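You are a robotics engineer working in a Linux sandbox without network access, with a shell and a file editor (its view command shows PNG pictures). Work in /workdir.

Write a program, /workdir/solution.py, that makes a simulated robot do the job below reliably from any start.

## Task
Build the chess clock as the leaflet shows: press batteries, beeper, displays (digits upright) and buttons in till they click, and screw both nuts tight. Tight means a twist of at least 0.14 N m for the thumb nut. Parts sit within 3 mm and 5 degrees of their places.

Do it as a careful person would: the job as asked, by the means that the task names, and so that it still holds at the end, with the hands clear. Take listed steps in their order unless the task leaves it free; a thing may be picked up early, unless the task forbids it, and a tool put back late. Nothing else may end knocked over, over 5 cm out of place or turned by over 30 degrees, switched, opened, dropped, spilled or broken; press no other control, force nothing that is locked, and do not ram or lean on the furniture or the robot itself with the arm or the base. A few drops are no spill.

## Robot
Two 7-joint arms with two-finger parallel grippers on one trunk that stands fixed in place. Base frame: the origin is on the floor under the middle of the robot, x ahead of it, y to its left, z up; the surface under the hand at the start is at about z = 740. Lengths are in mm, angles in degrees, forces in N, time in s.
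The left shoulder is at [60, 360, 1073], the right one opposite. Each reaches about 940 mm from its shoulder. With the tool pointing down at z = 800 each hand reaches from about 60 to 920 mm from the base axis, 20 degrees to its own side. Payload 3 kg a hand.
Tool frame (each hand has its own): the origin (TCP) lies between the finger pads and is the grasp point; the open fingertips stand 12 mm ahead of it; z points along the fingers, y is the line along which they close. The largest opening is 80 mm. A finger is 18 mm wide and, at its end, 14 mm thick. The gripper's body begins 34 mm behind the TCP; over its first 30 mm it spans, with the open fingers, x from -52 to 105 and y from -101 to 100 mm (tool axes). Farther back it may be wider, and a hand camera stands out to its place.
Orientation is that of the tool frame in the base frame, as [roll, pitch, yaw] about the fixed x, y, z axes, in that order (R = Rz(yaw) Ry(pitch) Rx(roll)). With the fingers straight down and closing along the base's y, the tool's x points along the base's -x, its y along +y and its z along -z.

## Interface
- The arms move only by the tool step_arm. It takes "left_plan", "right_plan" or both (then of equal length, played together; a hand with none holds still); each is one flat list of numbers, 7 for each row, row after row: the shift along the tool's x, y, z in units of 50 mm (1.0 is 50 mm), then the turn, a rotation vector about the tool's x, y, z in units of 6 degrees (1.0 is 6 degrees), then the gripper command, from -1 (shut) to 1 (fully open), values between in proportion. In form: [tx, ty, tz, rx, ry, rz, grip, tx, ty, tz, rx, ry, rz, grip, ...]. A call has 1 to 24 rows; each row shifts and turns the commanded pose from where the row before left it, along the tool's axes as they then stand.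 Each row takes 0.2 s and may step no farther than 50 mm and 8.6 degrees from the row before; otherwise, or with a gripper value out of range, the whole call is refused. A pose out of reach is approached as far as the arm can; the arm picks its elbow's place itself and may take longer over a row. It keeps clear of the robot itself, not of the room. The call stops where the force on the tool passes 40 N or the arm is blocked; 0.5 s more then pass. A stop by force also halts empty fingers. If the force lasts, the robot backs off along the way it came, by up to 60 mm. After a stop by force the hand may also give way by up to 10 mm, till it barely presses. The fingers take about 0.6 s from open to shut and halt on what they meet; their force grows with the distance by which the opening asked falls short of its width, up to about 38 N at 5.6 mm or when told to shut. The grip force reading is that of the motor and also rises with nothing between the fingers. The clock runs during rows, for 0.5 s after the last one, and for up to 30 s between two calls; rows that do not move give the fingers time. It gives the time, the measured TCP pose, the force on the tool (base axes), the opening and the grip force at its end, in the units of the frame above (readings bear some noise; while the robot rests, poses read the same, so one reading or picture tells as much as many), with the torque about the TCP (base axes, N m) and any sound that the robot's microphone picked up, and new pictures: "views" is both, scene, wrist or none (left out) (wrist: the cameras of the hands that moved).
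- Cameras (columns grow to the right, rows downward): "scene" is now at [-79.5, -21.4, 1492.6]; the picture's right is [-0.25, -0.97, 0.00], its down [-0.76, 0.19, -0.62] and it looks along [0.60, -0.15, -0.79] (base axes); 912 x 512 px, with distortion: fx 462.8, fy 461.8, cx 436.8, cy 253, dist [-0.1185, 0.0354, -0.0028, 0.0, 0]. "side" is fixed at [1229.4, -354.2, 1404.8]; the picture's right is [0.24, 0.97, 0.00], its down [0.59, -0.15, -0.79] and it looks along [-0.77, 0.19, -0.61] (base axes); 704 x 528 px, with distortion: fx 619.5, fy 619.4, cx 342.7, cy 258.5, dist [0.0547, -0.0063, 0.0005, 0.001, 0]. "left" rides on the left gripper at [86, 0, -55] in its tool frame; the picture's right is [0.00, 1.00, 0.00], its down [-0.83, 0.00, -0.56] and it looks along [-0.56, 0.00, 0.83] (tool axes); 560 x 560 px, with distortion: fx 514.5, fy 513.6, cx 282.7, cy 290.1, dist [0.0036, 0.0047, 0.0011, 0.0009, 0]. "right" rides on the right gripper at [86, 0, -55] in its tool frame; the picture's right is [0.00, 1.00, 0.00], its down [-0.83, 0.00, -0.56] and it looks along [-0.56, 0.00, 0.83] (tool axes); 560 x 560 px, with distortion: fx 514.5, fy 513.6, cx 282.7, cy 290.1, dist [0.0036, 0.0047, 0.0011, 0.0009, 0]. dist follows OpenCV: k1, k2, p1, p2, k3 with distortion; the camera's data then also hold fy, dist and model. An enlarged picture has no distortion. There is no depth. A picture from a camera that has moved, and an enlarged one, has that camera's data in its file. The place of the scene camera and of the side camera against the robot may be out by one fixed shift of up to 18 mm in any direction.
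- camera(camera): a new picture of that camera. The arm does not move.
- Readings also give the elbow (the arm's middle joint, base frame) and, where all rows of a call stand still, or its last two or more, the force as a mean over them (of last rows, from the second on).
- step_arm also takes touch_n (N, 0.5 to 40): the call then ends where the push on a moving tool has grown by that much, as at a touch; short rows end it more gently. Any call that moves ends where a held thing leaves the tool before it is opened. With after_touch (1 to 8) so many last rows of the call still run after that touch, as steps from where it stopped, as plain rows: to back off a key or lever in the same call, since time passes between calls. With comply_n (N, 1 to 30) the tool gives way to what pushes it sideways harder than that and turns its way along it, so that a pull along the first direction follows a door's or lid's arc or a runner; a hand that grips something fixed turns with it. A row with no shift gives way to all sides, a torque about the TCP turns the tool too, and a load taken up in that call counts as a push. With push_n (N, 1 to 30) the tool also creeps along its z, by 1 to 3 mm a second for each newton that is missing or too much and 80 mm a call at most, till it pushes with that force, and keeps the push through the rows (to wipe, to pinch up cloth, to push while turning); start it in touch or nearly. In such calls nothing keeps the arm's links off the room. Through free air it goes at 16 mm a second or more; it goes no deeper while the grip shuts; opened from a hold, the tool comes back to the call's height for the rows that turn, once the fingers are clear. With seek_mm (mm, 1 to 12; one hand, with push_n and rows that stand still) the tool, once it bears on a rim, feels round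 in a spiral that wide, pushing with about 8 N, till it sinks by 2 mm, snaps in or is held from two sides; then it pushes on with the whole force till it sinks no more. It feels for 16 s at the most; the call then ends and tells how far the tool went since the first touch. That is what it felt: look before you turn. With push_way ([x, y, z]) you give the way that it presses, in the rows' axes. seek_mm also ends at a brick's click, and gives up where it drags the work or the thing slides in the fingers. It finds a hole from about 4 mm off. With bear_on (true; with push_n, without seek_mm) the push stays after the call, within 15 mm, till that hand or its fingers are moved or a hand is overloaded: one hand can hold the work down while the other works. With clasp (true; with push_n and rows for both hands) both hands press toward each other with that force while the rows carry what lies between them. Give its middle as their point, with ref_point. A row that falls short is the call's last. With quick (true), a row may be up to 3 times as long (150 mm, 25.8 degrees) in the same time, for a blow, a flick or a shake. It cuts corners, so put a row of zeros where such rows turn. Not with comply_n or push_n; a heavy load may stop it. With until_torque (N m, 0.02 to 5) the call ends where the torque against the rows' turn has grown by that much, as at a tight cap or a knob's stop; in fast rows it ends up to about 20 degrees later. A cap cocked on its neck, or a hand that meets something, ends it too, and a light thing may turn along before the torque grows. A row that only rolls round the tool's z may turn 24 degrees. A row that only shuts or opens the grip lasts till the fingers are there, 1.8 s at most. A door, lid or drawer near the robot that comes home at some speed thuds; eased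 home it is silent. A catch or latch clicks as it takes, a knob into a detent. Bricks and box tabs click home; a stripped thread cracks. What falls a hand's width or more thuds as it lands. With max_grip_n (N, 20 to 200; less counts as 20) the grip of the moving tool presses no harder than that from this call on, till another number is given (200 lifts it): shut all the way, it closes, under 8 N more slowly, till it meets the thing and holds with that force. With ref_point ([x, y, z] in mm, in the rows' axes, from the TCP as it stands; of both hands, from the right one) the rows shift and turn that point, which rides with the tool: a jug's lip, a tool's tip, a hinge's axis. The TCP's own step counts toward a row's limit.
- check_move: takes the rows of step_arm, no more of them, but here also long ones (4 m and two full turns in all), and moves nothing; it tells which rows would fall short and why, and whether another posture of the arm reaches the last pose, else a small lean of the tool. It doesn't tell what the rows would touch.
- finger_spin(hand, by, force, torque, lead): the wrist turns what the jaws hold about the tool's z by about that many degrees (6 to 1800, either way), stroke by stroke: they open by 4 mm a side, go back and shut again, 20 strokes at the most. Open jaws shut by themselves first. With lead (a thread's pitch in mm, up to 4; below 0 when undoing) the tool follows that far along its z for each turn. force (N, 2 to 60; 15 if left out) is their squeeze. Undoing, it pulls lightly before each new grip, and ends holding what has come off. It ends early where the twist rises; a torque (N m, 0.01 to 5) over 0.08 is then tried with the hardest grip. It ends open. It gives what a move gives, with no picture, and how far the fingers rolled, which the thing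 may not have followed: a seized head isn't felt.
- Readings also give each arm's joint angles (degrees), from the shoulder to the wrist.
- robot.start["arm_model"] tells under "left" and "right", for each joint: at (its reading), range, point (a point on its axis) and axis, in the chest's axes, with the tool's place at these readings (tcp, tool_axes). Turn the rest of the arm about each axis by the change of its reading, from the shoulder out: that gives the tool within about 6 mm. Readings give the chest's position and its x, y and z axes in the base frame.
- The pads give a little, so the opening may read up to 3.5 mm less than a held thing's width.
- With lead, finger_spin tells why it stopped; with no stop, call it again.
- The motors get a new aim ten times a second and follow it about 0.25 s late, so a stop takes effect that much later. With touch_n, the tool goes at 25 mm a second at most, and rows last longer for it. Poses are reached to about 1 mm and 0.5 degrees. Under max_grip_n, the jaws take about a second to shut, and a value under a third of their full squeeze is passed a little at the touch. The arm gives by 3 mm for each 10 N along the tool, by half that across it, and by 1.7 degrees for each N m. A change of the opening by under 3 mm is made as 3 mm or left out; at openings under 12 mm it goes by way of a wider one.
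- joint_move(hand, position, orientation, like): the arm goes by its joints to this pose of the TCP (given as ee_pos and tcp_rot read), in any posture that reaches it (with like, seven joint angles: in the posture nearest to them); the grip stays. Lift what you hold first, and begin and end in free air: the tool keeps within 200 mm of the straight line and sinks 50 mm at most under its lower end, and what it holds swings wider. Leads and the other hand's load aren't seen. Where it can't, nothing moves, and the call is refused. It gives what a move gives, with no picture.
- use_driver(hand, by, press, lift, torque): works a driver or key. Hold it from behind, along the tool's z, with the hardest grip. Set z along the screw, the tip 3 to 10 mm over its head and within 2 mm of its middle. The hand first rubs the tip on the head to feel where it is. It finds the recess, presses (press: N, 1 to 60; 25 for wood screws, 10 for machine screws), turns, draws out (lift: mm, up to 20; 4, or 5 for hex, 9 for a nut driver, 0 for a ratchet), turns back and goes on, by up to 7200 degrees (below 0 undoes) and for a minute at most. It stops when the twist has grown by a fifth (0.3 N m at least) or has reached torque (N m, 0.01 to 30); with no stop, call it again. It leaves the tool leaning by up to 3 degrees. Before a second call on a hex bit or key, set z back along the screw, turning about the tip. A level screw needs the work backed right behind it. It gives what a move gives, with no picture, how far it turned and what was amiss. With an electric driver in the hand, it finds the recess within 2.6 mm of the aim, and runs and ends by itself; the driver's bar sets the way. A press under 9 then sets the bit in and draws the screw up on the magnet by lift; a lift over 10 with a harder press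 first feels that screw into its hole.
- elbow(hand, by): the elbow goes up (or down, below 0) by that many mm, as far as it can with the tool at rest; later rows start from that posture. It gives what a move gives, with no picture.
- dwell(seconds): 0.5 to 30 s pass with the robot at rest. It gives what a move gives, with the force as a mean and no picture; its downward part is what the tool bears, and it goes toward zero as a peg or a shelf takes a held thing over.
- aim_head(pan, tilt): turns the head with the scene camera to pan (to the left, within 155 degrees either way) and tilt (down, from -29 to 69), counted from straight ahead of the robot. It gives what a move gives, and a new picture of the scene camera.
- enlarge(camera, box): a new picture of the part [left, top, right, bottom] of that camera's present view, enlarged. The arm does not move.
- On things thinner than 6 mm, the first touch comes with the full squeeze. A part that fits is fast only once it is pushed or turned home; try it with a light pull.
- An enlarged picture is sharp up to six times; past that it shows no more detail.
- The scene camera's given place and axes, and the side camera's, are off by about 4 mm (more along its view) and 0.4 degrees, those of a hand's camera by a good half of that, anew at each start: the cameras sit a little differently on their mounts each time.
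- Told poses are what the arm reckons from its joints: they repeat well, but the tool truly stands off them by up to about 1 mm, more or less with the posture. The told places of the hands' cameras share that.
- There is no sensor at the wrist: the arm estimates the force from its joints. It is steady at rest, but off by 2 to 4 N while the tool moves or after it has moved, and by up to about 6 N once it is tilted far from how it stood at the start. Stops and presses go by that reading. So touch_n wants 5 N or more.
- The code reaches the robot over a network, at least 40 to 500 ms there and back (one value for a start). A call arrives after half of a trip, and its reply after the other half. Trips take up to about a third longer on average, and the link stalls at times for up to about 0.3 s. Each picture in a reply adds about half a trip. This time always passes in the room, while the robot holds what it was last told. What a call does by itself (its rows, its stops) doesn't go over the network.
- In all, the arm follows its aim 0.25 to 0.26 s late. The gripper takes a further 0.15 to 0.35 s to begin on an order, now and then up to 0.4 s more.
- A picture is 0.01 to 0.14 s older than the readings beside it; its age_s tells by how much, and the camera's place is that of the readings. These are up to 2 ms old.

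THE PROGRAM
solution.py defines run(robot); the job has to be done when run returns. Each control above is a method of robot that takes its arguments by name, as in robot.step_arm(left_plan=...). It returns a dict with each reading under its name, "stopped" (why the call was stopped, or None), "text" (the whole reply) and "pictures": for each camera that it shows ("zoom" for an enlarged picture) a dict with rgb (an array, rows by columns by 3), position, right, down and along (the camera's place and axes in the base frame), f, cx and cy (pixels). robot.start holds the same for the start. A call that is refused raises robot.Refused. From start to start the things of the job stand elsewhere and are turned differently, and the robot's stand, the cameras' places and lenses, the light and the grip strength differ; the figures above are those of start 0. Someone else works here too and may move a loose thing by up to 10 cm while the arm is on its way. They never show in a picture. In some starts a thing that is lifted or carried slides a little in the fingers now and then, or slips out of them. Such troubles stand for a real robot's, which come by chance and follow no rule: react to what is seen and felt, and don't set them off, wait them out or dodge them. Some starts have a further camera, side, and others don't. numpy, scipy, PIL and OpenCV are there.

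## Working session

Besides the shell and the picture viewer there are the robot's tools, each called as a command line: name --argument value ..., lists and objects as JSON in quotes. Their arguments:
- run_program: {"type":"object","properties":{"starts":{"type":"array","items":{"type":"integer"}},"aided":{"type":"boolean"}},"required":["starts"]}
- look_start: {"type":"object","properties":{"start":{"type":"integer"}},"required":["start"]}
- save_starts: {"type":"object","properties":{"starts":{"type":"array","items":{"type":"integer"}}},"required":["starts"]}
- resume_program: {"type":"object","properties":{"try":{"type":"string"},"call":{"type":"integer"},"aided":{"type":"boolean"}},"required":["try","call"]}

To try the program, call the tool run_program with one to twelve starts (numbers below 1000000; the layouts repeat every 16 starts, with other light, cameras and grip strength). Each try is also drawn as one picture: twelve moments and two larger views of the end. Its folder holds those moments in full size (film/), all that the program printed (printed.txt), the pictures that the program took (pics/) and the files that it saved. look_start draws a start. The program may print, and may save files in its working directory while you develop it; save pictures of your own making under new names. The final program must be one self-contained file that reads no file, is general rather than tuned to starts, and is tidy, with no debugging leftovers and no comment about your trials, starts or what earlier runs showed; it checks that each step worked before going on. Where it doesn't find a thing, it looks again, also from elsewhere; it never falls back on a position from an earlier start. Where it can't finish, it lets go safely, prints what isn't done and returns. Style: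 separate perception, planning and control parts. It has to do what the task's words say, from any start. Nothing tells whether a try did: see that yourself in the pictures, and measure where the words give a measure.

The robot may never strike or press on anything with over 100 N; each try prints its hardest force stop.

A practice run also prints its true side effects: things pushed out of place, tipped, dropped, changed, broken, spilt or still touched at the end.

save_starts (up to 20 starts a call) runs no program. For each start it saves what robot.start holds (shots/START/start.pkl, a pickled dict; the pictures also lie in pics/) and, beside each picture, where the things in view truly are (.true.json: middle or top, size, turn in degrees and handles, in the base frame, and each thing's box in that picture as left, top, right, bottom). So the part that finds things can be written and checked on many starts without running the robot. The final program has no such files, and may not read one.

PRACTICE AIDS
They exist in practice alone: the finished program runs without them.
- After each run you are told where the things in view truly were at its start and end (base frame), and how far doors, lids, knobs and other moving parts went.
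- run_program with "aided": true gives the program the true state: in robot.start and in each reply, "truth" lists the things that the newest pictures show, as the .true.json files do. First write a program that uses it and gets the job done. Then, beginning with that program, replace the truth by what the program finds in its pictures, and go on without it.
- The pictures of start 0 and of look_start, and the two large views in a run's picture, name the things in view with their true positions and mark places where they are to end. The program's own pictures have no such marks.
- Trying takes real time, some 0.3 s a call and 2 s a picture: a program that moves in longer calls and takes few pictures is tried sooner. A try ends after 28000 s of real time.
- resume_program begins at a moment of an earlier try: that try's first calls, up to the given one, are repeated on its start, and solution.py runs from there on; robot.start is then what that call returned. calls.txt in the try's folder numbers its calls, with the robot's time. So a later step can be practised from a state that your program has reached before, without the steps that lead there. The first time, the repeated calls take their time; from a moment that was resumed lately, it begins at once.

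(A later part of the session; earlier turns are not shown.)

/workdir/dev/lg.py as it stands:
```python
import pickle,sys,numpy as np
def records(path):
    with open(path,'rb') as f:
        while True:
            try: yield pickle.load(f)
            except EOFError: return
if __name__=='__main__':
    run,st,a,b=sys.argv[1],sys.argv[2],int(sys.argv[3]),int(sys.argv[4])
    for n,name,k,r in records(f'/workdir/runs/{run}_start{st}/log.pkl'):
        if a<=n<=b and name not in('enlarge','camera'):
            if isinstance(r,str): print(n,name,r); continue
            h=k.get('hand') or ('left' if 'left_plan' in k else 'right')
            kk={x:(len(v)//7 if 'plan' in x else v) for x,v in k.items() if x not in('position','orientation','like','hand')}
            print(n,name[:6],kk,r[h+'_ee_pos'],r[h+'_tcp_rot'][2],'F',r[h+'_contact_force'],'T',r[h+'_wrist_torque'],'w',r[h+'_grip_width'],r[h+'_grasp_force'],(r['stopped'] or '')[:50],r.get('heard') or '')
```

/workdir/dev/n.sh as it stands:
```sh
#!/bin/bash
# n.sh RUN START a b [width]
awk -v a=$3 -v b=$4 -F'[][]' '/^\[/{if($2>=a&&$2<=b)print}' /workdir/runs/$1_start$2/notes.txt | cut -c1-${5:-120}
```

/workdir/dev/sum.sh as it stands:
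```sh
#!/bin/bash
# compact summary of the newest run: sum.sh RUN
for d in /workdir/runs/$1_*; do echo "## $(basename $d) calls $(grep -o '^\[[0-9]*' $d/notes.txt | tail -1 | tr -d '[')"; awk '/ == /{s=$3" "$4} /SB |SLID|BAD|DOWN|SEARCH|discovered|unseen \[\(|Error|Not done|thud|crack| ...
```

run_program --starts '[2000,2008,148,149,150,151,152,153,154,155,156,157]' --aided true

```text
start 2000: the program ran to its end; ended at 2208 s after 1076 calls; force stops 0; side effects: none; picture: runs/054_start2000/film.png
truly, at the start (base frame, mm): clock case middle [690.0, -85.0, 764.0], turned 90.0 degrees; circuit board middle [441.0, 133.0, 755.0], turned 103.0 degrees; rocker bar middle [522.0, -280.0, 760.0], turned -90.0 degrees; clock cover middle [676.0, -288.0, 754.0], turned -74.0 degrees; white plunger middle [454.0, -529.0, 758.0], turned -108.0 degrees; black plunger middle [568.0, -211.0, 758.0], turned 171.0 degrees; battery middle [553.0, -32.0, 747.0], turned 137.0 degrees; battery middle [554.0, -147.0, 747.0], turned -3.0 degrees; beeper middle [495.0, -6.0, 747.0], turned 149.0 degrees; clock display middle [470.0, 251.0, 757.0], turned 166.0 degrees; clock display middle [586.0, 266.0, 758.0], turned 41.0 degrees; push button middle [511.0, -112.0, 746.0], turned -17.0 degrees; push button middle [397.0, -384.0, 746.0], turned -87.0 degrees; push button middle [443.0, -345.0, 754.0], turned -89.0 degrees; push button middle [613.0, -414.0, 746.0], turned 67.0 degrees; thumb nut middle [419.0, -121.0, 747.0], turned 83.0 degrees
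truly, at the end (base frame, mm): clock case middle [690.0, -86.0, 764.0], turned 90.0 degrees; circuit board middle [704.0, -85.0, 770.0], turned 90.0 degrees; rocker bar middle [656.0, -86.0, 770.0], turned -90.0 degrees; clock cover middle [690.0, -85.0, 780.0], turned 90.0 degrees; white plunger middle [656.0, -134.0, 794.0], turned -49.0 degrees; black plunger middle [657.0, -34.0, 793.0], turned -175.0 degrees; battery middle [703.0, -126.0, 755.0], turned 89.0 degrees; battery middle [704.0, -46.0, 755.0], turned 90.0 degrees; beeper middle [704.0, -86.0, 753.0], turned 148.0 degrees; clock display middle [692.0, -127.0, 773.0], turned 90.0 degrees; clock display middle [693.0, -43.0, 773.0], turned 90.0 degrees; push button middle [722.0, -124.0, 777.0], turned 25.0 degrees; push button middle [723.0, -46.0, 777.0], turned 30.0 degrees; push button middle [722.0, -72.0, 777.0], turned -35.0 degrees; push button middle [722.0, -98.0, 777.0], turned 5.0 degrees; thumb nut middle [722.0, -13.0, 788.0], turned -99.0 degrees
The chess clock is built.

start 2008: the program ran to its end; ended at 1963 s after 977 calls; force stops 0; side effects: none; picture: runs/054_start2008/film.png
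truly, at the start (base frame, mm): clock case middle [801.0, 42.0, 764.0], turned -89.0 degrees; circuit board middle [609.0, 403.0, 757.0], turned 166.0 degrees; rocker bar middle [682.0, -83.0, 760.0], turned -91.0 degrees; clock cover middle [818.0, -204.0, 754.0], turned -110.0 degrees; white plunger middle [628.0, -159.0, 766.0], turned 104.0 degrees; black plunger middle [658.0, 151.0, 758.0], turned -2.0 degrees; battery middle [869.0, 219.0, 747.0], turned -107.0 degrees; battery middle [524.0, 189.0, 747.0], turned 102.0 degrees; beeper middle [711.0, 118.0, 747.0], turned -83.0 degrees; clock display middle [577.0, 43.0, 747.0], turned 19.0 degrees; clock display middle [588.0, 237.0, 754.0], turned -131.0 degrees; push button middle [650.0, -18.0, 754.0], turned -142.0 degrees; push button middle [677.0, 45.0, 746.0], turned -42.0 degrees; push button middle [683.0, -356.0, 746.0], turned -103.0 degrees; push button middle [653.0, -266.0, 754.0], turned 164.0 degrees; thumb nut middle [623.0, -317.0, 747.0], turned 123.0 degrees
truly, at the end (base frame, mm): clock case middle [578.0, 87.0, 764.0], turned -88.0 degrees; circuit board middle [565.0, 86.0, 770.0], turned -88.0 degrees; rocker bar middle [613.0, 88.0, 770.0], turned -88.0 degrees; clock cover middle [578.0, 87.0, 780.0], turned -88.0 degrees; white plunger middle [611.0, 138.0, 794.0], turned 136.0 degrees; black plunger middle [614.0, 38.0, 793.0], turned -42.0 degrees; battery middle [566.0, 47.0, 755.0], turned 92.0 degrees; battery middle [563.0, 126.0, 755.0], turned 92.0 degrees; beeper middle [564.0, 87.0, 753.0], turned -111.0 degrees; clock display middle [576.0, 129.0, 773.0], turned -88.0 degrees; clock display middle [578.0, 45.0, 773.0], turned -88.0 degrees; push button middle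 [547.0, 99.0, 777.0], turned 35.0 degrees; push button middle [547.0, 73.0, 777.0], turned 139.0 degrees; push button middle [546.0, 125.0, 777.0], turned 3.0 degrees; push button middle [548.0, 47.0, 777.0], turned -122.0 degrees; thumb nut middle [549.0, 13.0, 788.0], turned 132.0 degrees
The chess clock is built.

start 148: the program ran to its end; ended at 2943 s after 1583 calls; force stops 0; side effects: none; picture: runs/054_start148/film.png
truly, at the start (base frame, mm): clock case middle [610.0, -30.0, 764.0], turned -90.0 degrees; circuit board middle [599.0, 169.0, 763.0], turned -168.0 degrees; rocker bar middle [572.0, -230.0, 760.0], turned -90.0 degrees; clock cover middle [790.0, -337.0, 754.0], turned -30.0 degrees; white plunger middle [481.0, -50.0, 758.0], turned 117.0 degrees; black plunger middle [426.0, -258.0, 758.0], turned -174.0 degrees; battery middle [499.0, 58.0, 747.0], turned -48.0 degrees; battery middle [760.0, 169.0, 747.0], turned 135.0 degrees; beeper middle [516.0, -90.0, 747.0], turned 152.0 degrees; clock display middle [433.0, 202.0, 747.0], turned 110.0 degrees; clock display middle [698.0, 4.0, 747.0], turned 77.0 degrees; push button middle [760.0, -60.0, 746.0], turned -87.0 degrees; push button middle [541.0, -288.0, 754.0], turned -166.0 degrees; push button middle [548.0, -136.0, 746.0], turned -2.0 degrees; push button middle [690.0, -477.0, 746.0], turned -175.0 degrees; thumb nut middle [449.0, -437.0, 747.0], turned 173.0 degrees
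truly, at the end (base frame, mm): clock case middle [609.0, -30.0, 764.0], turned -89.0 degrees; circuit board middle [594.0, -30.0, 770.0], turned -89.0 degrees; rocker bar middle [643.0, -29.0, 770.0], turned -89.0 degrees; clock cover middle [608.0, -30.0, 780.0], turned -89.0 degrees; white plunger middle [481.0, -50.0, 758.0], turned 117.0 degrees; black plunger middle [426.0, -258.0, 758.0], turned -174.0 degrees; battery middle [595.0, -70.0, 755.0], turned -89.0 degrees; battery middle [594.0, 10.0, 755.0], turned 91.0 degrees; beeper middle [595.0, -30.0, 753.0], turned 107.0 degrees; clock display middle [606.0, -72.0, 773.0], turned -89.0 degrees; clock display middle [605.0, 12.0, 773.0], turned -89.0 degrees; push button middle [576.0, -69.0, 777.0], turned 169.0 degrees; push button middle [576.0, -17.0, 777.0], turned -162.0 degrees; push button middle [576.0, -43.0, 777.0], turned -73.0 degrees; thumb nut middle [575.0, 42.0, 788.0], turned -161.0 degrees; thumb nut middle [165.0, 155.0, 56.0], turned -69.0 degrees
Not done: put the right nut in; tighten the right nut; put the white plunger in; put the black plunger in.

start 149: the program ran to its end; ended at 1898 s after 896 calls; force stops 0; side effects: none; picture: runs/054_start149/film.png
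truly, at the start (base frame, mm): clock case middle [587.0, -93.0, 764.0], turned -87.0 degrees; circuit board middle [750.0, 259.0, 759.0], turned 14.0 degrees; rocker bar middle [572.0, -280.0, 760.0], turned -90.0 degrees; clock cover middle [726.0, -316.0, 754.0], turned -77.0 degrees; white plunger middle [601.0, -447.0, 766.0], turned -140.0 degrees; black plunger middle [651.0, -442.0, 758.0], turned 37.0 degrees; battery middle [465.0, 281.0, 747.0], turned 39.0 degrees; battery middle [554.0, 40.0, 747.0], turned 11.0 degrees; beeper middle [500.0, -156.0, 747.0], turned 67.0 degrees; clock display middle [510.0, 114.0, 751.0], turned -50.0 degrees; clock display middle [608.0, 121.0, 755.0], turned -19.0 degrees; push button middle [630.0, -331.0, 746.0], turned -166.0 degrees; push button middle [713.0, -53.0, 746.0], turned 108.0 degrees; push button middle [690.0, -147.0, 746.0], turned 5.0 degrees; push button middle [560.0, -534.0, 746.0], turned 48.0 degrees; thumb nut middle [444.0, -299.0, 747.0], turned 174.0 degrees
truly, at the end (base frame, mm): clock case middle [580.0, -100.0, 764.0], turned -87.0 degrees; circuit board middle [567.0, -101.0, 770.0], turned -87.0 degrees; rocker bar middle [615.0, -98.0, 770.0], turned 93.0 degrees; clock cover middle [580.0, -101.0, 780.0], turned -87.0 degrees; white plunger middle [612.0, -49.0, 794.0], turned -92.0 degrees; black plunger middle [618.0, -149.0, 793.0], turned 10.0 degrees; battery middle [564.0, -61.0, 755.0], turned 93.0 degrees; battery middle [569.0, -141.0, 755.0], turned 93.0 degrees; beeper middle [566.0, -101.0, 753.0], turned 130.0 degrees; clock display middle [581.0, -142.0, 773.0], turned -87.0 degrees; clock display middle [577.0, -58.0, 773.0], turned -87.0 degrees; push button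 middle [551.0, -141.0, 777.0], turned 19.0 degrees; push button middle [550.0, -115.0, 777.0], turned 137.0 degrees; push button middle [547.0, -63.0, 777.0], turned 4.0 degrees; push button middle [548.0, -89.0, 777.0], turned -132.0 degrees; thumb nut middle [553.0, -175.0, 788.0], turned -152.0 degrees
The chess clock is built.

start 150: the program ran to its end; ended at 2543 s after 929 calls; force stops 0; side effects: none; picture: runs/054_start150/film.png
truly, at the start (base frame, mm): clock case middle [518.0, -144.0, 764.0], turned -76.0 degrees; circuit board middle [703.0, -156.0, 747.0], turned 83.0 degrees; rocker bar middle [539.0, -336.0, 760.0], turned -90.0 degrees; clock cover middle [649.0, -347.0, 754.0], turned -89.0 degrees; white plunger middle [478.0, -450.0, 766.0], turned -143.0 degrees; black plunger middle [500.0, -619.0, 758.0], turned 124.0 degrees; battery middle [665.0, -16.0, 747.0], turned 89.0 degrees; battery middle [402.0, -111.0, 747.0], turned -24.0 degrees; beeper middle [475.0, 115.0, 755.0], turned -39.0 degrees; clock display middle [407.0, -36.0, 747.0], turned 72.0 degrees; clock display middle [650.0, 179.0, 755.0], turned 35.0 degrees; push button middle [740.0, -338.0, 746.0], turned 143.0 degrees; push button middle [625.0, -167.0, 746.0], turned 57.0 degrees; push button middle [415.0, -189.0, 746.0], turned 172.0 degrees; push button middle [639.0, -492.0, 746.0], turned 179.0 degrees; thumb nut middle [501.0, -350.0, 755.0], turned 68.0 degrees
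truly, at the end (base frame, mm): clock case middle [511.0, -153.0, 764.0], turned -79.0 degrees; circuit board middle [497.0, -156.0, 770.0], turned -79.0 degrees; rocker bar middle [544.0, -146.0, 770.0], turned -78.0 degrees; clock cover middle [511.0, -153.0, 780.0], turned -79.0 degrees; white plunger middle [534.0, -97.0, 794.0], turned -87.0 degrees; black plunger middle [555.0, -195.0, 793.0], turned 180.0 degrees; battery middle [489.0, -116.0, 755.0], turned 102.0 degrees; battery middle [505.0, -195.0, 755.0], turned -78.0 degrees; beeper middle [497.0, -156.0, 753.0], turned 3.0 degrees; clock display middle [517.0, -195.0, 773.0], turned -79.0 degrees; clock display middle [500.0, -112.0, 773.0], turned -79.0 degrees; push button middle [487.0, -198.0, 777.0], turned -1.0 degrees; push button middle [476.0, -147.0, 777.0], turned 55.0 degrees; push button middle [471.0, -121.0, 777.0], turned -168.0 degrees; push button middle [481.0, -172.0, 777.0], turned 148.0 degrees; thumb nut middle [465.0, -88.0, 788.0], turned 62.0 degrees
The chess clock is built.

start 151: the program ran to its end; ended at 2176 s after 1045 calls; force stops 0; side effects: none; picture: runs/054_start151/film.png
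truly, at the start (base frame, mm): clock case middle [725.0, 7.0, 764.0], turned -90.0 degrees; circuit board middle [738.0, 198.0, 763.0], turned -67.0 degrees; rocker bar middle [672.0, -180.0, 760.0], turned -90.0 degrees; clock cover middle [877.0, -284.0, 754.0], turned -22.0 degrees; white plunger middle [813.0, -111.0, 758.0], turned 172.0 degrees; black plunger middle [857.0, -135.0, 758.0], turned 147.0 degrees; battery middle [586.0, 404.0, 747.0], turned -18.0 degrees; battery middle [594.0, 242.0, 755.0], turned 49.0 degrees; beeper middle [630.0, -11.0, 747.0], turned -134.0 degrees; clock display middle [839.0, 238.0, 747.0], turned -75.0 degrees; clock display middle [534.0, 194.0, 747.0], turned -105.0 degrees; push button middle [825.0, -49.0, 746.0], turned 12.0 degrees; push button middle [616.0, -61.0, 746.0], turned -1.0 degrees; push button middle [574.0, 5.0, 746.0], turned -136.0 degrees; push button middle [622.0, 31.0, 746.0], turned 13.0 degrees; thumb nut middle [628.0, -312.0, 755.0], turned -54.0 degrees
truly, at the end (base frame, mm): clock case middle [617.0, 22.0, 764.0], turned 1.0 degrees; circuit board middle [618.0, 8.0, 770.0], turned 1.0 degrees; rocker bar middle [617.0, 56.0, 770.0], turned -179.0 degrees; clock cover middle [617.0, 22.0, 780.0], turned 1.0 degrees; white plunger middle [566.0, 55.0, 793.0], turned -159.0 degrees; black plunger middle [666.0, 56.0, 794.0], turned 163.0 degrees; battery middle [577.0, 8.0, 755.0], turned 1.0 degrees; battery middle [657.0, 9.0, 755.0], turned -179.0 degrees; beeper middle [617.0, 8.0, 753.0], turned -102.0 degrees; clock display middle [659.0, 20.0, 773.0], turned 1.0 degrees; clock display middle [575.0, 19.0, 773.0], turned 1.0 degrees; push button middle [657.0, -10.0, 777.0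], turned -56.0 degrees; push button middle [631.0, -10.0, 777.0], turned -122.0 degrees; push button middle [605.0, -10.0, 777.0], turned 149.0 degrees; push button middle [579.0, -11.0, 777.0], turned -41.0 degrees; thumb nut middle [691.0, -9.0, 788.0], turned -80.0 degrees
The chess clock is built.

start 152: the program ran to its end; ended at 2107 s after 1021 calls; force stops 0; side effects: none; picture: runs/054_start152/film.png
truly, at the start (base frame, mm): clock case middle [801.0, 42.0, 764.0], turned -89.0 degrees; circuit board middle [609.0, 403.0, 757.0], turned 166.0 degrees; rocker bar middle [682.0, -83.0, 760.0], turned -91.0 degrees; clock cover middle [818.0, -204.0, 754.0], turned -110.0 degrees; white plunger middle [628.0, -159.0, 766.0], turned 104.0 degrees; black plunger middle [658.0, 151.0, 758.0], turned -2.0 degrees; battery middle [869.0, 219.0, 747.0], turned -107.0 degrees; battery middle [524.0, 189.0, 747.0], turned 102.0 degrees; beeper middle [711.0, 118.0, 747.0], turned -83.0 degrees; clock display middle [577.0, 43.0, 747.0], turned 19.0 degrees; clock display middle [588.0, 237.0, 754.0], turned -131.0 degrees; push button middle [650.0, -18.0, 754.0], turned -142.0 degrees; push button middle [677.0, 45.0, 746.0], turned -42.0 degrees; push button middle [683.0, -356.0, 746.0], turned -103.0 degrees; push button middle [653.0, -266.0, 754.0], turned 164.0 degrees; thumb nut middle [623.0, -317.0, 747.0], turned 123.0 degrees
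truly, at the end (base frame, mm): clock case middle [582.0, 85.0, 764.0], turned -89.0 degrees; circuit board middle [568.0, 85.0, 770.0], turned -88.0 degrees; rocker bar middle [617.0, 86.0, 770.0], turned -89.0 degrees; clock cover middle [583.0, 86.0, 780.0], turned -89.0 degrees; white plunger middle [616.0, 137.0, 793.0], turned 136.0 degrees; black plunger middle [618.0, 37.0, 794.0], turned -46.0 degrees; battery middle [569.0, 45.0, 755.0], turned -89.0 degrees; battery middle [568.0, 125.0, 755.0], turned -89.0 degrees; beeper middle [568.0, 85.0, 753.0], turned -139.0 degrees; clock display middle [582.0, 44.0, 773.0], turned -88.0 degrees; clock display middle [579.0, 128.0, 773.0], turned -88.0 degrees; push button middle [552.0, 46.0, 777.0], turned 88.0 degrees; push button middle [550.0, 98.0, 777.0], turned 44.0 degrees; push button middle [549.0, 124.0, 777.0], turned 4.0 degrees; push button middle [551.0, 72.0, 777.0], turned -77.0 degrees; thumb nut middle [552.0, 12.0, 788.0], turned 125.0 degrees
The chess clock is built.

start 153: the program ran to its end; ended at 2270 s after 1004 calls; force stops 0; side effects: none; picture: runs/054_start153/film.png
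truly, at the start (base frame, mm): clock case middle [646.0, -56.0, 764.0], turned 89.0 degrees; circuit board middle [749.0, 127.0, 759.0], turned -23.0 degrees; rocker bar middle [642.0, -261.0, 760.0], turned -90.0 degrees; clock cover middle [750.0, -310.0, 754.0], turned -90.0 degrees; white plunger middle [569.0, -382.0, 766.0], turned -79.0 degrees; black plunger middle [615.0, -516.0, 758.0], turned 81.0 degrees; battery middle [496.0, 169.0, 747.0], turned 101.0 degrees; battery middle [755.0, -137.0, 747.0], turned 99.0 degrees; beeper middle [501.0, -44.0, 747.0], turned -109.0 degrees; clock display middle [519.0, 284.0, 747.0], turned -88.0 degrees; clock display middle [589.0, 140.0, 755.0], turned -18.0 degrees; push button middle [899.0, -318.0, 746.0], turned -73.0 degrees; push button middle [668.0, -511.0, 746.0], turned 61.0 degrees; push button middle [842.0, -156.0, 746.0], turned -16.0 degrees; push button middle [711.0, -184.0, 746.0], turned 79.0 degrees; thumb nut middle [516.0, -452.0, 750.0], turned 103.0 degrees
truly, at the end (base frame, mm): clock case middle [647.0, -56.0, 764.0], turned 87.0 degrees; circuit board middle [662.0, -57.0, 770.0], turned 87.0 degrees; rocker bar middle [614.0, -54.0, 770.0], turned -93.0 degrees; clock cover middle [648.0, -56.0, 780.0], turned 87.0 degrees; white plunger middle [611.0, -103.0, 794.0], turned -52.0 degrees; black plunger middle [618.0, -3.0, 793.0], turned 139.0 degrees; battery middle [659.0, -97.0, 755.0], turned 87.0 degrees; battery middle [664.0, -17.0, 755.0], turned 87.0 degrees; beeper middle [661.0, -57.0, 753.0], turned -108.0 degrees; clock display middle [653.0, -15.0, 773.0], turned 87.0 degrees; clock display middle [648.0, -99.0, 773.0], turned 87.0 degrees; push button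 middle [682.0, -20.0, 777.0], turned 29.0 degrees; push button middle [678.0, -97.0, 777.0], turned -2.0 degrees; push button middle [681.0, -45.0, 777.0], turned -51.0 degrees; push button middle [679.0, -71.0, 777.0], turned -127.0 degrees; thumb nut middle [683.0, 15.0, 788.0], turned 31.0 degrees
The chess clock is built.

start 154: the program ran to its end; ended at 2354 s after 969 calls; force stops 0; side effects: none; picture: runs/054_start154/film.png
truly, at the start (base frame, mm): clock case middle [660.0, -30.0, 764.0], turned -90.0 degrees; circuit board middle [789.0, 167.0, 752.0], turned 78.0 degrees; rocker bar middle [609.0, -219.0, 760.0], turned -91.0 degrees; clock cover middle [802.0, -305.0, 754.0], turned -106.0 degrees; white plunger middle [569.0, -235.0, 766.0], turned -15.0 degrees; black plunger middle [618.0, -482.0, 758.0], turned -115.0 degrees; battery middle [613.0, 137.0, 754.0], turned -96.0 degrees; battery middle [654.0, 142.0, 755.0], turned 76.0 degrees; beeper middle [756.0, 344.0, 755.0], turned 22.0 degrees; clock display middle [509.0, 187.0, 747.0], turned -106.0 degrees; clock display middle [761.0, -64.0, 747.0], turned 167.0 degrees; push button middle [573.0, 96.0, 746.0], turned -101.0 degrees; push button middle [628.0, -324.0, 754.0], turned 89.0 degrees; push button middle [737.0, -168.0, 746.0], turned -58.0 degrees; push button middle [699.0, -150.0, 746.0], turned 120.0 degrees; thumb nut middle [561.0, -97.0, 747.0], turned -134.0 degrees
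truly, at the end (base frame, mm): clock case middle [662.0, -33.0, 764.0], turned -92.0 degrees; circuit board middle [648.0, -32.0, 770.0], turned -92.0 degrees; rocker bar middle [695.0, -33.0, 770.0], turned -92.0 degrees; clock cover middle [663.0, -32.0, 780.0], turned -92.0 degrees; white plunger middle [699.0, 17.0, 793.0], turned -3.0 degrees; black plunger middle [695.0, -82.0, 794.0], turned -72.0 degrees; battery middle [647.0, -72.0, 755.0], turned -92.0 degrees; battery middle [649.0, 8.0, 755.0], turned 89.0 degrees; beeper middle [648.0, -32.0, 753.0], turned -25.0 degrees; clock display middle [662.0, 10.0, 773.0], turned -92.0 degrees; clock display middle [659.0, -74.0, 773.0], turned -92.0 degrees; push button middle [630.0, -44.0, 777.0], turned 144.0 degrees; push button middle [629.0, -70.0, 777.0], turned 23.0 degrees; push button middle [631.0, -18.0, 777.0], turned -136.0 degrees; push button middle [631.0, 8.0, 777.0], turned -1.0 degrees; thumb nut middle [627.0, -104.0, 788.0], turned -139.0 degrees
The chess clock is built.

start 155: the program ran to its end; ended at 2176 s after 1122 calls; force stops 0; side effects: none; picture: runs/054_start155/film.png
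truly, at the start (base frame, mm): clock case middle [553.0, -18.0, 764.0], turned 177.0 degrees; circuit board middle [728.0, 108.0, 747.0], turned -110.0 degrees; rocker bar middle [572.0, -180.0, 760.0], turned -90.0 degrees; clock cover middle [705.0, -201.0, 754.0], turned -95.0 degrees; white plunger middle [651.0, -331.0, 758.0], turned 138.0 degrees; black plunger middle [802.0, -255.0, 758.0], turned 166.0 degrees; battery middle [617.0, 401.0, 755.0], turned -25.0 degrees; battery middle [528.0, 306.0, 755.0], turned -14.0 degrees; beeper middle [597.0, 102.0, 747.0], turned -93.0 degrees; clock display middle [753.0, 279.0, 751.0], turned 139.0 degrees; clock display middle [519.0, 171.0, 752.0], turned -124.0 degrees; push button middle [529.0, 103.0, 746.0], turned -177.0 degrees; push button middle [440.0, -223.0, 746.0], turned 153.0 degrees; push button middle [533.0, -438.0, 746.0], turned 171.0 degrees; push button middle [436.0, -161.0, 746.0], turned -89.0 degrees; thumb nut middle [621.0, -334.0, 750.0], turned -91.0 degrees
truly, at the end (base frame, mm): clock case middle [548.0, -11.0, 764.0], turned 176.0 degrees; circuit board middle [550.0, 3.0, 770.0], turned 176.0 degrees; rocker bar middle [547.0, -45.0, 770.0], turned 177.0 degrees; clock cover middle [549.0, -11.0, 780.0], turned 176.0 degrees; white plunger middle [597.0, -48.0, 794.0], turned 179.0 degrees; black plunger middle [497.0, -42.0, 793.0], turned -169.0 degrees; battery middle [509.0, 5.0, 755.0], turned -4.0 degrees; battery middle [589.0, 0.0, 755.0], turned -4.0 degrees; beeper middle [549.0, 2.0, 753.0], turned -19.0 degrees; clock display middle [591.0, -12.0, 773.0], turned 176.0 degrees; clock display middle [507.0, -7.0, 773.0], turned 176.0 degrees; push button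 middle [538.0, 21.0, 777.0], turned -59.0 degrees; push button middle [512.0, 23.0, 777.0], turned -138.0 degrees; push button middle [590.0, 18.0, 777.0], turned -97.0 degrees; push button middle [564.0, 20.0, 777.0], turned 121.0 degrees; thumb nut middle [478.0, 25.0, 788.0], turned 32.0 degrees
The chess clock is built.

start 156: the program ran to its end; ended at 1752 s after 807 calls; force stops 0; side effects: none; picture: runs/054_start156/film.png
truly, at the start (base frame, mm): clock case middle [656.0, 73.0, 764.0], turned 1.0 degrees; circuit board middle [759.0, 212.0, 759.0], turned -141.0 degrees; rocker bar middle [622.0, -180.0, 760.0], turned -90.0 degrees; clock cover middle [774.0, -167.0, 754.0], turned -172.0 degrees; white plunger middle [734.0, -281.0, 758.0], turned 66.0 degrees; black plunger middle [552.0, -52.0, 758.0], turned -75.0 degrees; battery middle [494.0, 320.0, 747.0], turned 157.0 degrees; battery middle [697.0, -47.0, 747.0], turned -12.0 degrees; beeper middle [515.0, 97.0, 747.0], turned -55.0 degrees; clock display middle [502.0, 183.0, 747.0], turned 122.0 degrees; clock display middle [645.0, 402.0, 747.0], turned -94.0 degrees; push button middle [814.0, 73.0, 746.0], turned 152.0 degrees; push button middle [763.0, -25.0, 746.0], turned 102.0 degrees; push button middle [532.0, -175.0, 754.0], turned -97.0 degrees; push button middle [633.0, -466.0, 746.0], turned -150.0 degrees; thumb nut middle [526.0, -434.0, 747.0], turned 122.0 degrees
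truly, at the end (base frame, mm): clock case middle [657.0, 70.0, 764.0], turned 0.0 degrees; circuit board middle [657.0, 56.0, 770.0], turned 0.0 degrees; rocker bar middle [657.0, 104.0, 770.0], turned 1.0 degrees; clock cover middle [658.0, 70.0, 780.0], turned 0.0 degrees; white plunger middle [608.0, 104.0, 794.0], turned 110.0 degrees; black plunger middle [708.0, 104.0, 793.0], turned -45.0 degrees; battery middle [617.0, 55.0, 755.0], turned -180.0 degrees; battery middle [697.0, 56.0, 755.0], turned 0.0 degrees; beeper middle [657.0, 56.0, 753.0], turned 20.0 degrees; clock display middle [699.0, 68.0, 773.0], turned 0.0 degrees; clock display middle [615.0, 68.0, 773.0], turned 0.0 degrees; push button middle [696.0, 38.0, 777.0], turned 44.0 degrees; push button middle [618.0, 38.0, 777.0], turned -93.0 degrees; push button middle [644.0, 38.0, 777.0], turned -41.0 degrees; push button middle [670.0, 38.0, 777.0], turned -134.0 degrees; thumb nut middle [730.0, 38.0, 788.0], turned 118.0 degrees
The chess clock is built.

start 157: the program ran to its end; ended at 1898 s after 853 calls; force stops 0; side effects: none; picture: runs/054_start157/film.png
truly, at the start (base frame, mm): clock case middle [633.0, 39.0, 764.0], turned -91.0 degrees; circuit board middle [671.0, 227.0, 762.0], turned 85.0 degrees; rocker bar middle [566.0, -158.0, 760.0], turned -88.0 degrees; clock cover middle [704.0, -198.0, 754.0], turned -97.0 degrees; white plunger middle [787.0, -369.0, 758.0], turned 93.0 degrees; black plunger middle [560.0, -394.0, 758.0], turned 17.0 degrees; battery middle [516.0, 447.0, 747.0], turned 17.0 degrees; battery middle [491.0, 196.0, 755.0], turned 162.0 degrees; beeper middle [434.0, 228.0, 747.0], turned 69.0 degrees; clock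 display middle [521.0, 64.0, 747.0], turned 103.0 degrees; clock display middle [460.0, 106.0, 747.0], turned -90.0 degrees; push button middle [754.0, 78.0, 746.0], turned -82.0 degrees; push button middle [468.0, 17.0, 746.0], turned -54.0 degrees; push button middle [591.0, -249.0, 754.0], turned -102.0 degrees; push button middle [528.0, -124.0, 754.0], turned -60.0 degrees; thumb nut middle [425.0, -372.0, 747.0], turned -2.0 degrees
truly, at the end (base frame, mm): clock case middle [634.0, 37.0, 764.0], turned -92.0 degrees; circuit board middle [621.0, 38.0, 770.0], turned -92.0 degrees; rocker bar middle [668.0, 37.0, 770.0], turned -92.0 degrees; clock cover middle [634.0, 38.0, 780.0], turned -92.0 degrees; white plunger middle [671.0, 87.0, 793.0], turned 137.0 degrees; black plunger middle [667.0, -13.0, 794.0], turned 45.0 degrees; battery middle [621.0, 78.0, 755.0], turned -92.0 degrees; battery middle [619.0, -2.0, 755.0], turned 88.0 degrees; beeper middle [620.0, 38.0, 753.0], turned 52.0 degrees; clock display middle [631.0, -5.0, 773.0], turned -92.0 degrees; clock display middle [634.0, 79.0, 773.0], turned -92.0 degrees; push button middle [601.0, -1.0, 777.0], turned -124.0 degrees; push button middle [604.0, 77.0, 777.0], turned 0.0 degrees; push button middle [602.0, 25.0, 777.0], turned -46.0 degrees; push button middle [603.0, 51.0, 777.0], turned 46.0 degrees; thumb nut middle [600.0, -35.0, 788.0], turned -1.0 degrees
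The chess clock is built.
```

```bash
cd /workdir; dev/sum.sh 054 200
```

```text
## 054_start148 calls 1581
  left display: [210]  SB the left arm was stopped: stopped in row 18 (left hand): the held thing left the tool; the commanded pose is now the measured one
  left display: [289]  SB the left display does not go in
  left display: [298]  DOWN display left at [720.  20. 740.], turned 90.0, tilted 0.0
  right display: [367]  DOWN display left at [540. 400. 740.], turned 90.0, tilted 0.0
  button 1: [420]  SB the right arm was stopped: stopped in row 3 (right hand): the held thing left the tool; the commanded pose is now the measured one
  button 3: [554]  SB there is no room for the fingers round the button
  button 3: [587]  DOWN button right at [ 680.  -200.   746.5], turned 90.0, tilted 90.0
  button 4: [666]  SB there is no room for the fingers round the button
  button 4: [679]  SEARCH button
  button 4: [684]  discovered button [761.8, -59.0, 746.5] 90
  button 4: [704]  held button [1.0, -0.7, -1.7, 0.0, -0.0, -0.1] sup0.94 SLID
  button 4: [708]  DOWN button right at [ 700.  -160.   746.5], turned 90.0, tilted 90.0
  button 4: [754]  DOWN button left at [720.  60. 740.], turned 60.0, tilted 0.0
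  left nut: [900]  SB the left arm was stopped: stopped in row 3 (left hand): the held thing left the tool; the commanded pose is now the measured one
  left nut: [910]  survey unseen [('nut', 1)]
  right nut: [997]  SEARCH nut
  right nut: [1000]  discovered nut [477.0, -96.3, 747.0] 0
  right nut: [1021]  held nut [-1.1, -0.2, 6.8, -0.0, -41.8, 0.0] sup0.78 SLID
  right nut: [1021]  SB the nut has slid in the fingers
  right nut: [1029]  DOWN nut right at [ 450.  -110.   749.8], turned 90.0, tilted 90.0
  right nut: [1067]    ! step_arm thud stopped in row 14 (left hand): the held thing left the tool; the commanded pose is now the measured one
  right nut: [1067]  SB the left arm was stopped: stopped in row 14 (left hand): the held thing left the tool; the commanded pose is now the measured one
  right nut: [1068]    ! dwell thud, thud 
  right nut: [1079]  survey unseen [('nut', 1)]
  right nut: [1079]  SEARCH nut
  right nut: [1120]  SB no nut is to be seen
  right nut: [1130]  survey unseen [('nut', 1)]
  right nut: [1130]  SEARCH nut
  right nut: [1171]  SB no nut is to be seen
  right nut: [1181]  survey unseen [('nut', 1)]
  right nut: [1181]  SEARCH nut
  right nut: [1222]  SB no nut is to be seen
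  right nut: [1232]  survey unseen [('nut', 1)]
  right nut: [1232]  SEARCH nut
  right nut: [1275]  SB no nut is to be seen
  right nut: [1285]  survey unseen [('nut', 1)]
  right nut: [1285]  SEARCH nut
  right nut: [1326]  SB no nut is to be seen
  right nut: [1336]  survey unseen [('nut', 1)]
  right nut: [1336]  SEARCH nut
  right nut: [1377]  SB no nut is to be seen
  right nut: [1387]  survey unseen [('nut', 1)]
  right nut: [1387]  SEARCH nut
  right nut: [1428]  SB no nut is to be seen
  right nut: [1438]  survey unseen [('nut', 1)]
  right nut: [1438]  SEARCH nut
  right nut: [1479]  SB no nut is to be seen
  right nut: [1489]  survey unseen [('nut', 1)]
  right nut: [1489]  SEARCH nut
  right nut: [1530]  SB no nut is to be seen
  right nut: [1540]  survey unseen [('nut', 1)]
  right nut: [1540]  SEARCH nut
  right nut: [1581]  SB no nut is to be seen
  right nut: Not done: put the right nut in; tighten the right nut; put the white plunger in; put the black plunger in.
## 054_start149 calls 894
  left battery: [72]  held battery [1.8, 0.1, -3.3, -0.0, -2.2, 0.0] sup0.84 SLID
  button 3: [386]  held button [2.0, 0.0, -2.3, -0.0, 0.2, -0.0] sup0.83 SLID
  button 4: [472]  DOWN button left at [ 490. -150.  740.], turned 90.0, tilted 0.0
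  rocker bar: [527]  held rocker bar [4.4, 0.0, -4.8, -0.0, -0.6, 0.1] sup0.94 SLID
  rocker bar: [527]  SB the rocker bar cannot be put in as it is held
  rocker bar: [537]  DOWN rocker bar right at [ 700. -120.  745.], turned -90.0, tilted 0.0
## 054_start150 calls 927
  board : [167]  SB the fingers closed to 0.0 mm on the board
  button 4: [496]  DOWN button right at [660.  -10.  746.5], turned -90.0, tilted 90.0
  button 4: [544]  DOWN button right at [ 620. -100.  740.], turned 90.0, tilted 0.0
## 054_start151 calls 1043
  : [59]  DOWN button right at [ 760.  -140.   746.5], turned -90.0, tilted 90.0
  : [85]  DOWN button left at [660.  390.  746.5], turned 90.0, tilted 90.0
  : [110]  DOWN beeper left at [560. 470. 740.], turned 90.0, tilted 0.0
  : [126]  SB the left arm was stopped: stopped in row 3 (left hand): the held thing left the tool; the commanded pose is now the measured one
  : [165]  DOWN case left at [620.  30. 740.], turned -0.1, tilted 0.0
  button 1: [437]  SB the right arm was stopped: stopped in row 8 (left hand): the held thing left the tool; the commanded pose is now the measured one
  button 3: [585]    ! step_arm thud stopped in row 4 (left hand): the held thing left the tool; the commanded pose is now the measured one
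  button 3: [585]  SB the left arm was stopped: stopped in row 4 (left hand): the held thing left the tool; the commanded pose is now the measured one
  button 4: [706]  DOWN button left at [620. 400. 740.], turned -90.0, tilted 0.0
## 054_start152 calls 1019
  : [45]  DOWN display left at [550. 530. 740.], turned 90.0, tilted 0.0
  : [69]  DOWN battery left at [540.  290.  747.2], turned -90.0, tilted 90.0
  : [78]  SB there is no room for the fingers round the button
  : [98]  SB the button is not where it was
  : [108]  survey unseen [('button', 1)]
  : [131]  DOWN black plunger left at [620. 490. 740.], turned 90.0, tilted 0.0
  : [134]  discovered button [651.0, -274.8, 754.6] 90
  : [154]  DOWN case left at [580.  90. 740.], turned -88.8, tilted 0.0
  right battery: [241]  DOWN battery left at [690.  500.  747.2], turned 90.0, tilted 90.0
  button 3: [547]  held button [1.3, -0.1, -1.7, 0.0, -0.3, -0.1] sup0.89 SLID
  button 3: [551]  DOWN button right at [ 630.  -410.   746.5], turned 90.0, tilted 90.0
  left nut: [754]  SB the right arm was stopped: stopped in row 10 (right hand): the held thing left the tool; the commanded pose is now the measured one
## 054_start153 calls 1002
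  board : [184]  SB the left arm was stopped: stopped in row 4 (left hand): the held thing left the tool; the commanded pose is now the measured one
  right display: [295]  held display [-2.6, -0.3, 1.3, 0.1, -3.5, -0.2] sup0.89 SLID
  button 1: [360]    ! step_arm thud stopped in row 2 (left hand): the held thing left the tool; the commanded pose is now the measured one
  button 1: [360]  SB the right arm was stopped: stopped in row 2 (left hand): the held thing left the tool; the commanded pose is now the measured one
  button 4: [579]  DOWN button right at [510.  -10.  746.5], turned -90.0, tilted 90.0
  right nut: [830]  DOWN nut right at [ 530.  -130.   749.8], turned 60.0, tilted 90.0
## 054_start154 calls 967
  board : [158]    ! step_arm thud stopped in row 18 (left hand): the held thing left the tool; the commanded pose is now the measured one
  board : [158]  SB the left arm was stopped: stopped in row 18 (left hand): the held thing left the tool; the commanded pose is now the measured one
  button 1: [293]  SB the left arm was stopped: stopped in row 1 (left hand): the held thing left the tool; the commanded pose is now the measured one
  button 3: [440]  DOWN button left at [500.  -40.  746.5], turned -90.0, tilted 90.0
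  button 4: [518]  DOWN button right at [530.   90.  746.5], turned -90.0, tilted 90.0
  button 4: [568]  DOWN button right at [510. -50. 740.], turned 90.0, tilted 0.0
## 054_start155 calls 1120
  : [11]  survey unseen [('nut', 1)]
  : [33]  survey unseen [('nut', 1)]
  board : [183]  SB the left arm was stopped: stopped in row 4 (left hand): the held thing left the tool; the commanded pose is now the measured one
  board : [193]  survey unseen [('nut', 1)]
  board : [260]  SB the board does not go in
  board : [264]  held board [1.8, 0.3, 0.3, 0.2, 6.5, -0.3] sup0.59 SLID
  board : [268]  DOWN board left at [710.  10. 740.], turned 90.0, tilted 0.0
  board : [278]  survey unseen [('nut', 1)]
  right display: [368]  SB the fingers closed to 0.0 mm on the display
  button 2: [483]  SB the left arm was stopped: stopped in row 1 (left hand): the held thing left the tool; the commanded pose is now the measured one
  button 2: [493]  survey unseen [('nut', 1)]
  button 2: [516]  DOWN button left at [600.  110.  746.5], turned -90.0, tilted 90.0
  button 4: [651]  DOWN button right at [620.  120.  746.5], turned -90.0, tilted 90.0
  button 4: [701]  DOWN button right at [610. 120. 740.], turned -90.0, tilted 0.0
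  left nut: [861]  SB the right arm was stopped: it turns too hard, or the strokes slip, at about 0.18 N m
  right nut: [941]  DOWN nut right at [ 660.  -220.   749.8], turned 90.0, tilted 90.0
## 054_start156 calls 805
  right battery: [110]  SB the left arm was stopped: stopped in row 6 (left hand): the held thing left the tool; the commanded pose is now the measured one
## 054_start157 calls 851
  button 4: [455]  DOWN button left at [480.   40.  746.5], turned 90.0, tilted 90.0
## 054_start2000 calls 1074
  left display: [209]  SB joint_move was refused: it found no way there; nothing moved
  left display: [212]  SB joint_move was refused: it found no way there; nothing moved
  left display: [216]  SB joint_move was refused: it found no way there; nothing moved
  left display: [219]  SB joint_move was refused: it found no way there; nothing moved
  left display: [223]  SB joint_move was refused: it found no way there; nothing moved
  left display: [233]  DOWN display left at [470.  20. 740.], turned 90.0, tilted 0.0
  button 2: [379]  SB the button is not where it was
  button 2: [445]  DOWN button left at [ 590. -150.  740.], turned -90.0, tilted 0.0
  button 3: [500]    ! joint_move thud stopped (right hand): the held thing left the tool; the commanded pose is now the measured one
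  button 3: [500]  SB the right arm was stopped: stopped (right hand): the held thing left the tool; the commanded pose is now the measured one
  button 3: [541]  DOWN button right at [560.   10.  746.5], turned -90.0, tilted 90.0
  button 4: [623]  DOWN button right at [480.  -20.  746.5], turned -90.0, tilted 90.0
  cover : [749]  held cover [0.2, -0.0, 3.3, -0.1, 0.1, 0.2] sup0.81 SLID
  right nut: [886]  SB the right arm was stopped: stopped in row 1 (right hand): the held thing left the tool; the commanded pose is now the measured one
## 054_start2008 calls 975
  : [30]  SB the display is not where it was
  : [40]  survey unseen [('button', 1)]
  : [64]  DOWN display left at [560. 530. 740.], turned 90.0, tilted 0.0
  : [87]  DOWN battery left at [540.  290.  747.2], turned 90.0, tilted 90.0
  : [111]  DOWN button right at [ 550.  -320.   746.5], turned -90.0, tilted 90.0
  : [137]  DOWN black plunger left at [630. 490. 740.], turned 90.0, tilted 0.0
  : [140]  discovered button [648.9, -279.5, 754.5] 90
  : [160]  DOWN case left at [580.  90. 740.], turned -89.0, tilted 0.0
  right battery: [243]  held battery [1.3, -0.0, 5.4, 0.0, 2.2, -0.1] sup0.90 SLID
  right battery: [247]  DOWN battery left at [720.  520.  747.2], turned -60.0, tilted 90.0
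  button 2: [491]  SB the right arm was stopped: stopped in row 3 (right hand): the held thing left the tool; the commanded pose is now the measured one
  button 4: [624]  DOWN button right at [ 680.  -350.   746.5], turned 90.0, tilted 90.0
```

```bash
cd /workdir && dev/n.sh 054 2000 190 240 230; python dev/lg.py 054 2000 200 214 | cut -c1-330; echo; dev/n.sh 054 148 985 1080 200; python dev/lg.py 054 148 1058 1069 | cut -c1-300
```

```text
[194]  measured display [469.8, 249.6, 757.5] tilt7.7 d [1.4, -0.4, 1.9] sup [0.75, 0.71]
[197]  swing [-32.8, 12.1, 63.9, 145.6, 117.8, -20.7, -107.7] [-27.7, -5.4, 49.7, 167.0, 18.0, -2.5, -9.6]
[200]  close [-0.2, 1.1, -0.1, -0.0, -0.0, 0.1] sup0.73
[205]  grip left display 22.8 at [2.8, 0.0, 21.2] err [0.1, 0.6, 0.0, 0.1, 0.0, -0.1]
[209]  swing [-120.4, -7.7, 138.9, 155.1, -11.5, -4.7, -2.5] [36.4, 44.7, 3.0, 82.3, 10.1, 46.0, -58.5]
[209]  SB joint_move was refused: it found no way there; nothing moved
[212]  SB joint_move was refused: it found no way there; nothing moved
[214] == left display
[216]  swing [-112.6, -42.7, 137.6, 75.9, 40.5, 67.5, -70.3] [36.5, 35.5, 2.5, 77.0, 9.2, 60.3, -55.9]
[216]  SB joint_move was refused: it found no way there; nothing moved
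[219]  SB joint_move was refused: it found no way there; nothing moved
[223]  swing [-95.3, 4.0, 133.1, 132.2, 9.5, 43.5, -59.3] [35.6, -2.4, 1.9, 131.7, 13.8, 44.2, -61.9]
[223]  SB joint_move was refused: it found no way there; nothing moved
[229]  held display [0.1, -0.1, 0.2, 0.1, -0.1, 0.3] sup0.70 
[233]  DOWN display left at [470.  20. 740.], turned 90.0, tilted 0.0
[235]  swing [-74.6, -39.3, 49.3, 146.2, 32.1, 65.5, -46.9] [-19.8, -25.3, -0.8, 147.8, -0.4, 57.5, -20.4]
201 step_a {'left_plan': 3} [453.7, 253.5, 803.2] 165.8 F [1.3, 2.5, 0.4] T [-0.25, 0.03, 0.06] w 32.2 0.0  
202 step_a {'left_plan': 6} [455.8, 253.7, 797.1] 165.8 F [0.9, 2.0, 0.8] T [-0.11, -0.06, 0.07] w 32.2 0.0  
203 step_a {'left_plan': 6} [458.0, 253.7, 792.5] 165.8 F [0.9, 1.4, 0.5] T [-0.16, 0.04, 0.02] w 32.2 0.1  
204 step_a {'left_plan': 5, 'touch_n': 9} [465.3, 252.6, 771.4] 165.8 F [-0.8, -0.1, 1.7] T [0.13, -0.07, 0.04] w 32.2 0.0  
205 step_a {'left_plan': 1} [465.2, 252.6, 771.6] 165.8 F [-0.8, 0.1, 2.4] T [0.12, -0.07, 0.03] w 22.8 35.0  
206 step_a {'left_plan': 4} [454.7, 253.7, 799.4] 165.8 F [0.5, 1.2, 0.0] T [-0.01, -0.1, -0.16] w 22.8 35.3  
207 step_a {'left_plan': 24} [478.6, 205.3, 807.8] 154.0 F [-0.3, 0.3, 0.8] T [0.07, -0.08, -0.08] w 22.8 35.0  
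208 step_a {'left_plan': 2} [512.4, 200.5, 813.6] 144.0 F [-1.3, -0.2, 1.5] T [0.03, -0.16, 0.02] w 22.8 34.7  
209 step_a {'left_plan': 2} [513.1, 201.1, 887.8] 144.1 F [-1.4, 1.6, 0.9] T [0.0, -0.16, -0.24] w 22.8 34.8  
210 joint_move joint_move was refused: it found no way there; nothing moved
211 joint_ {} [533.4, 202.3, 969.7] 158.8 F [0.7, 0.5, 1.0] T [0.01, 0.03, -0.09] w 22.8 35.2  
212 joint_ {} [533.5, 202.4, 969.3] 158.8 F [0.8, 1.0, 1.7] T [-0.11, 0.07, -0.06] w 22.8 35.2  
213 joint_move joint_move was refused: it found no way there; nothing moved
214 dwell {'seconds': 1} [428.7, -598.5, 1000.9] 180.0 F [-0.7, -0.5, 0.0] T [0.06, -0.07, 0.03] w 79.9 0.0  

[989]  clock [-0.1, -0.2, -0.2, 0.1] sup [0.68]
[995]    ! step_arm  stopped in row 2 (right hand): the torque grew by the amount asked; the commanded pose is now the measured one
[997] == right nut
[997]  SEARCH nut
[1000]  discovered nut [477.0, -96.3, 747.0] 0
[1000]  pick nut right 3 [477.0, -96.3, 747.0]
[1007]  measured nut [474.8, -97.3, 750.8] tilt89.1 d [-2.6, -0.3, 3.9] sup [0.56, 0.16]
[1010]  close [1.5, -0.0, 0.1, 0.0, -0.0, -0.4] sup0.32
[1015]  grip right nut 18.2 at [-1.0, 0.0, 8.3] err [-0.5, -0.1, -0.2, 0.1, 0.1, 0.1]
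[1016]  handover
[1018]  swing [-21.0, 61.7, 64.2, 114.8, -25.2, 8.9, -51.3] [35.4, 29.4, 4.5, 108.1, 82.2, 35.6, -119.7]
[1021]  held nut [-1.1, -0.2, 6.8, -0.0, -41.8, 0.0] sup0.78 SLID
[1021]  SB the nut has slid in the fingers
[1022] == right nut
[1025]  held nut [0.0, -0.0, -0.0, -0.0, 0.0, 0.0] sup0.75 
[1029]  DOWN nut right at [ 450.  -110.   749.8], turned 90.0, tilted 90.0
[1029]  pick nut right 9 [450.0, -103.0, 749.8]
[1036]  measured nut [450.9, -102.6, 749.7] tilt90.0 d [0.1, -0.4, 0.1] sup [0.69, 0.74]
[1039]  close [-0.0, 0.4, -0.0, -0.0, 0.0, 0.1] sup0.80
[1044]  grip right nut 18.5 at [-1.0, 0.0, 5.5] err [-0.5, 0.3, 0.5, 0.2, 0.2, 0.1]
[1045]  handover
[1048]  held nut [-0.3, -0.2, -0.1, 0.0, 0.1, -0.1] sup0.75 
[1056]  across [2.6, -2.8, -0.9, 0.2, -0.1, 0.1] sup0.58
[1061]  grip left nut 18.5 at [-1.2, 0.0, 22.3] err [1.1, 0.1, -0.3, 0.1, 0.1, 0.1]
[1067]    ! step_arm thud stopped in row 14 (left hand): the held thing left the tool; the commanded pose is now the measured one
[1067]  SB the left arm was stopped: stopped in row 14 (left hand): the held thing left the tool; the commanded pose is now the measured one
[1068]    ! dwell thud, thud 
[1070]  swing [14.5, -30.9, -33.3, 147.4, -19.0, 60.4, -5.4] [-19.8, -25.3, -0.8, 147.8, -0.4, 57.4, -20.3]
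[1079]  survey unseen [('nut', 1)]
[1079] == right nut
[1079]  SEARCH nut
1058 step_a {'left_plan': 7} [559.4, 151.1, 896.8] 90.0 F [1.3, 2.2, 1.9] T [0.01, 0.19, -0.15] w 28.0 0.0  
1059 step_a {'left_plan': 6} [560.3, 149.0, 891.9] 89.7 F [0.7, -1.0, 2.2] T [0.25, 0.09, -0.01] w 28.0 0.2  
1060 step_a {'left_plan': 3, 'touch_n': 9} [560.0, 138.9, 882.2] 89.7 F [0.1, 0.0, 2.1] T [0.09, 0.19, 0.03] w 28.0 0.2  
1061 step_a {'left_plan': 1} [559.9, 138.9, 882.3] 89.7 F [-0.3, -0.4, 1.8] T [0.08, 0.2, 0.02] w 18.5 31.6  
1062 step_a {'right_plan': 1} [559.1, 118.8, 870.3] -89.6 F [-0.4, 1.7, 0.3] T [0.06, -0.15, -0.13] w 27.6 0.2  
1063 step_a {'right_plan': 5} [559.5, 100.9, 887.8] -89.6 F [-0.2, 1.0, 0.7] T [0.08, -0.15, -0.2] w 27.6 0.1  
1064 step_a {'right_plan': 2} [558.9, 65.9, 923.6] -89.6 F [0.5, 0.7, 1.2] T [0.04, -0.16, -0.06] w 27.6 0.1  
1065 step_a {'right_plan': 20} [431.4, -601.5, 996.7] 179.9 F [0.3, 1.0, -0.2] T [-0.03, -0.09, -0.05] w 27.6 0.1  
1066 step_a {'right_plan': 2} [431.6, -601.3, 998.7] 179.9 F [0.6, 1.2, -0.7] T [-0.16, 0.0, -0.02] w 27.6 0.2  
1067 step_a {'left_plan': 18} [527.2, -39.7, 882.3] 89.1 F [0.2, 0.8, -0.9] T [-0.2, 0.17, 0.12] w 0.0 24.5 stopped in row 14 (left hand): the held thing left thud
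1068 dwell {'seconds': 1} [431.6, -601.1, 998.9] 179.9 F [0.8, -0.2, 1.0] T [0.04, 0.04, 0.04] w 27.6 0.0  thud, thud
1069 step_a {'left_plan': 17} [428.3, 499.7, 1002.0] 179.9 F [-1.0, -1.0, -0.1] T [-0.04, -0.12, 0.14] w 0.0 25.1  
```

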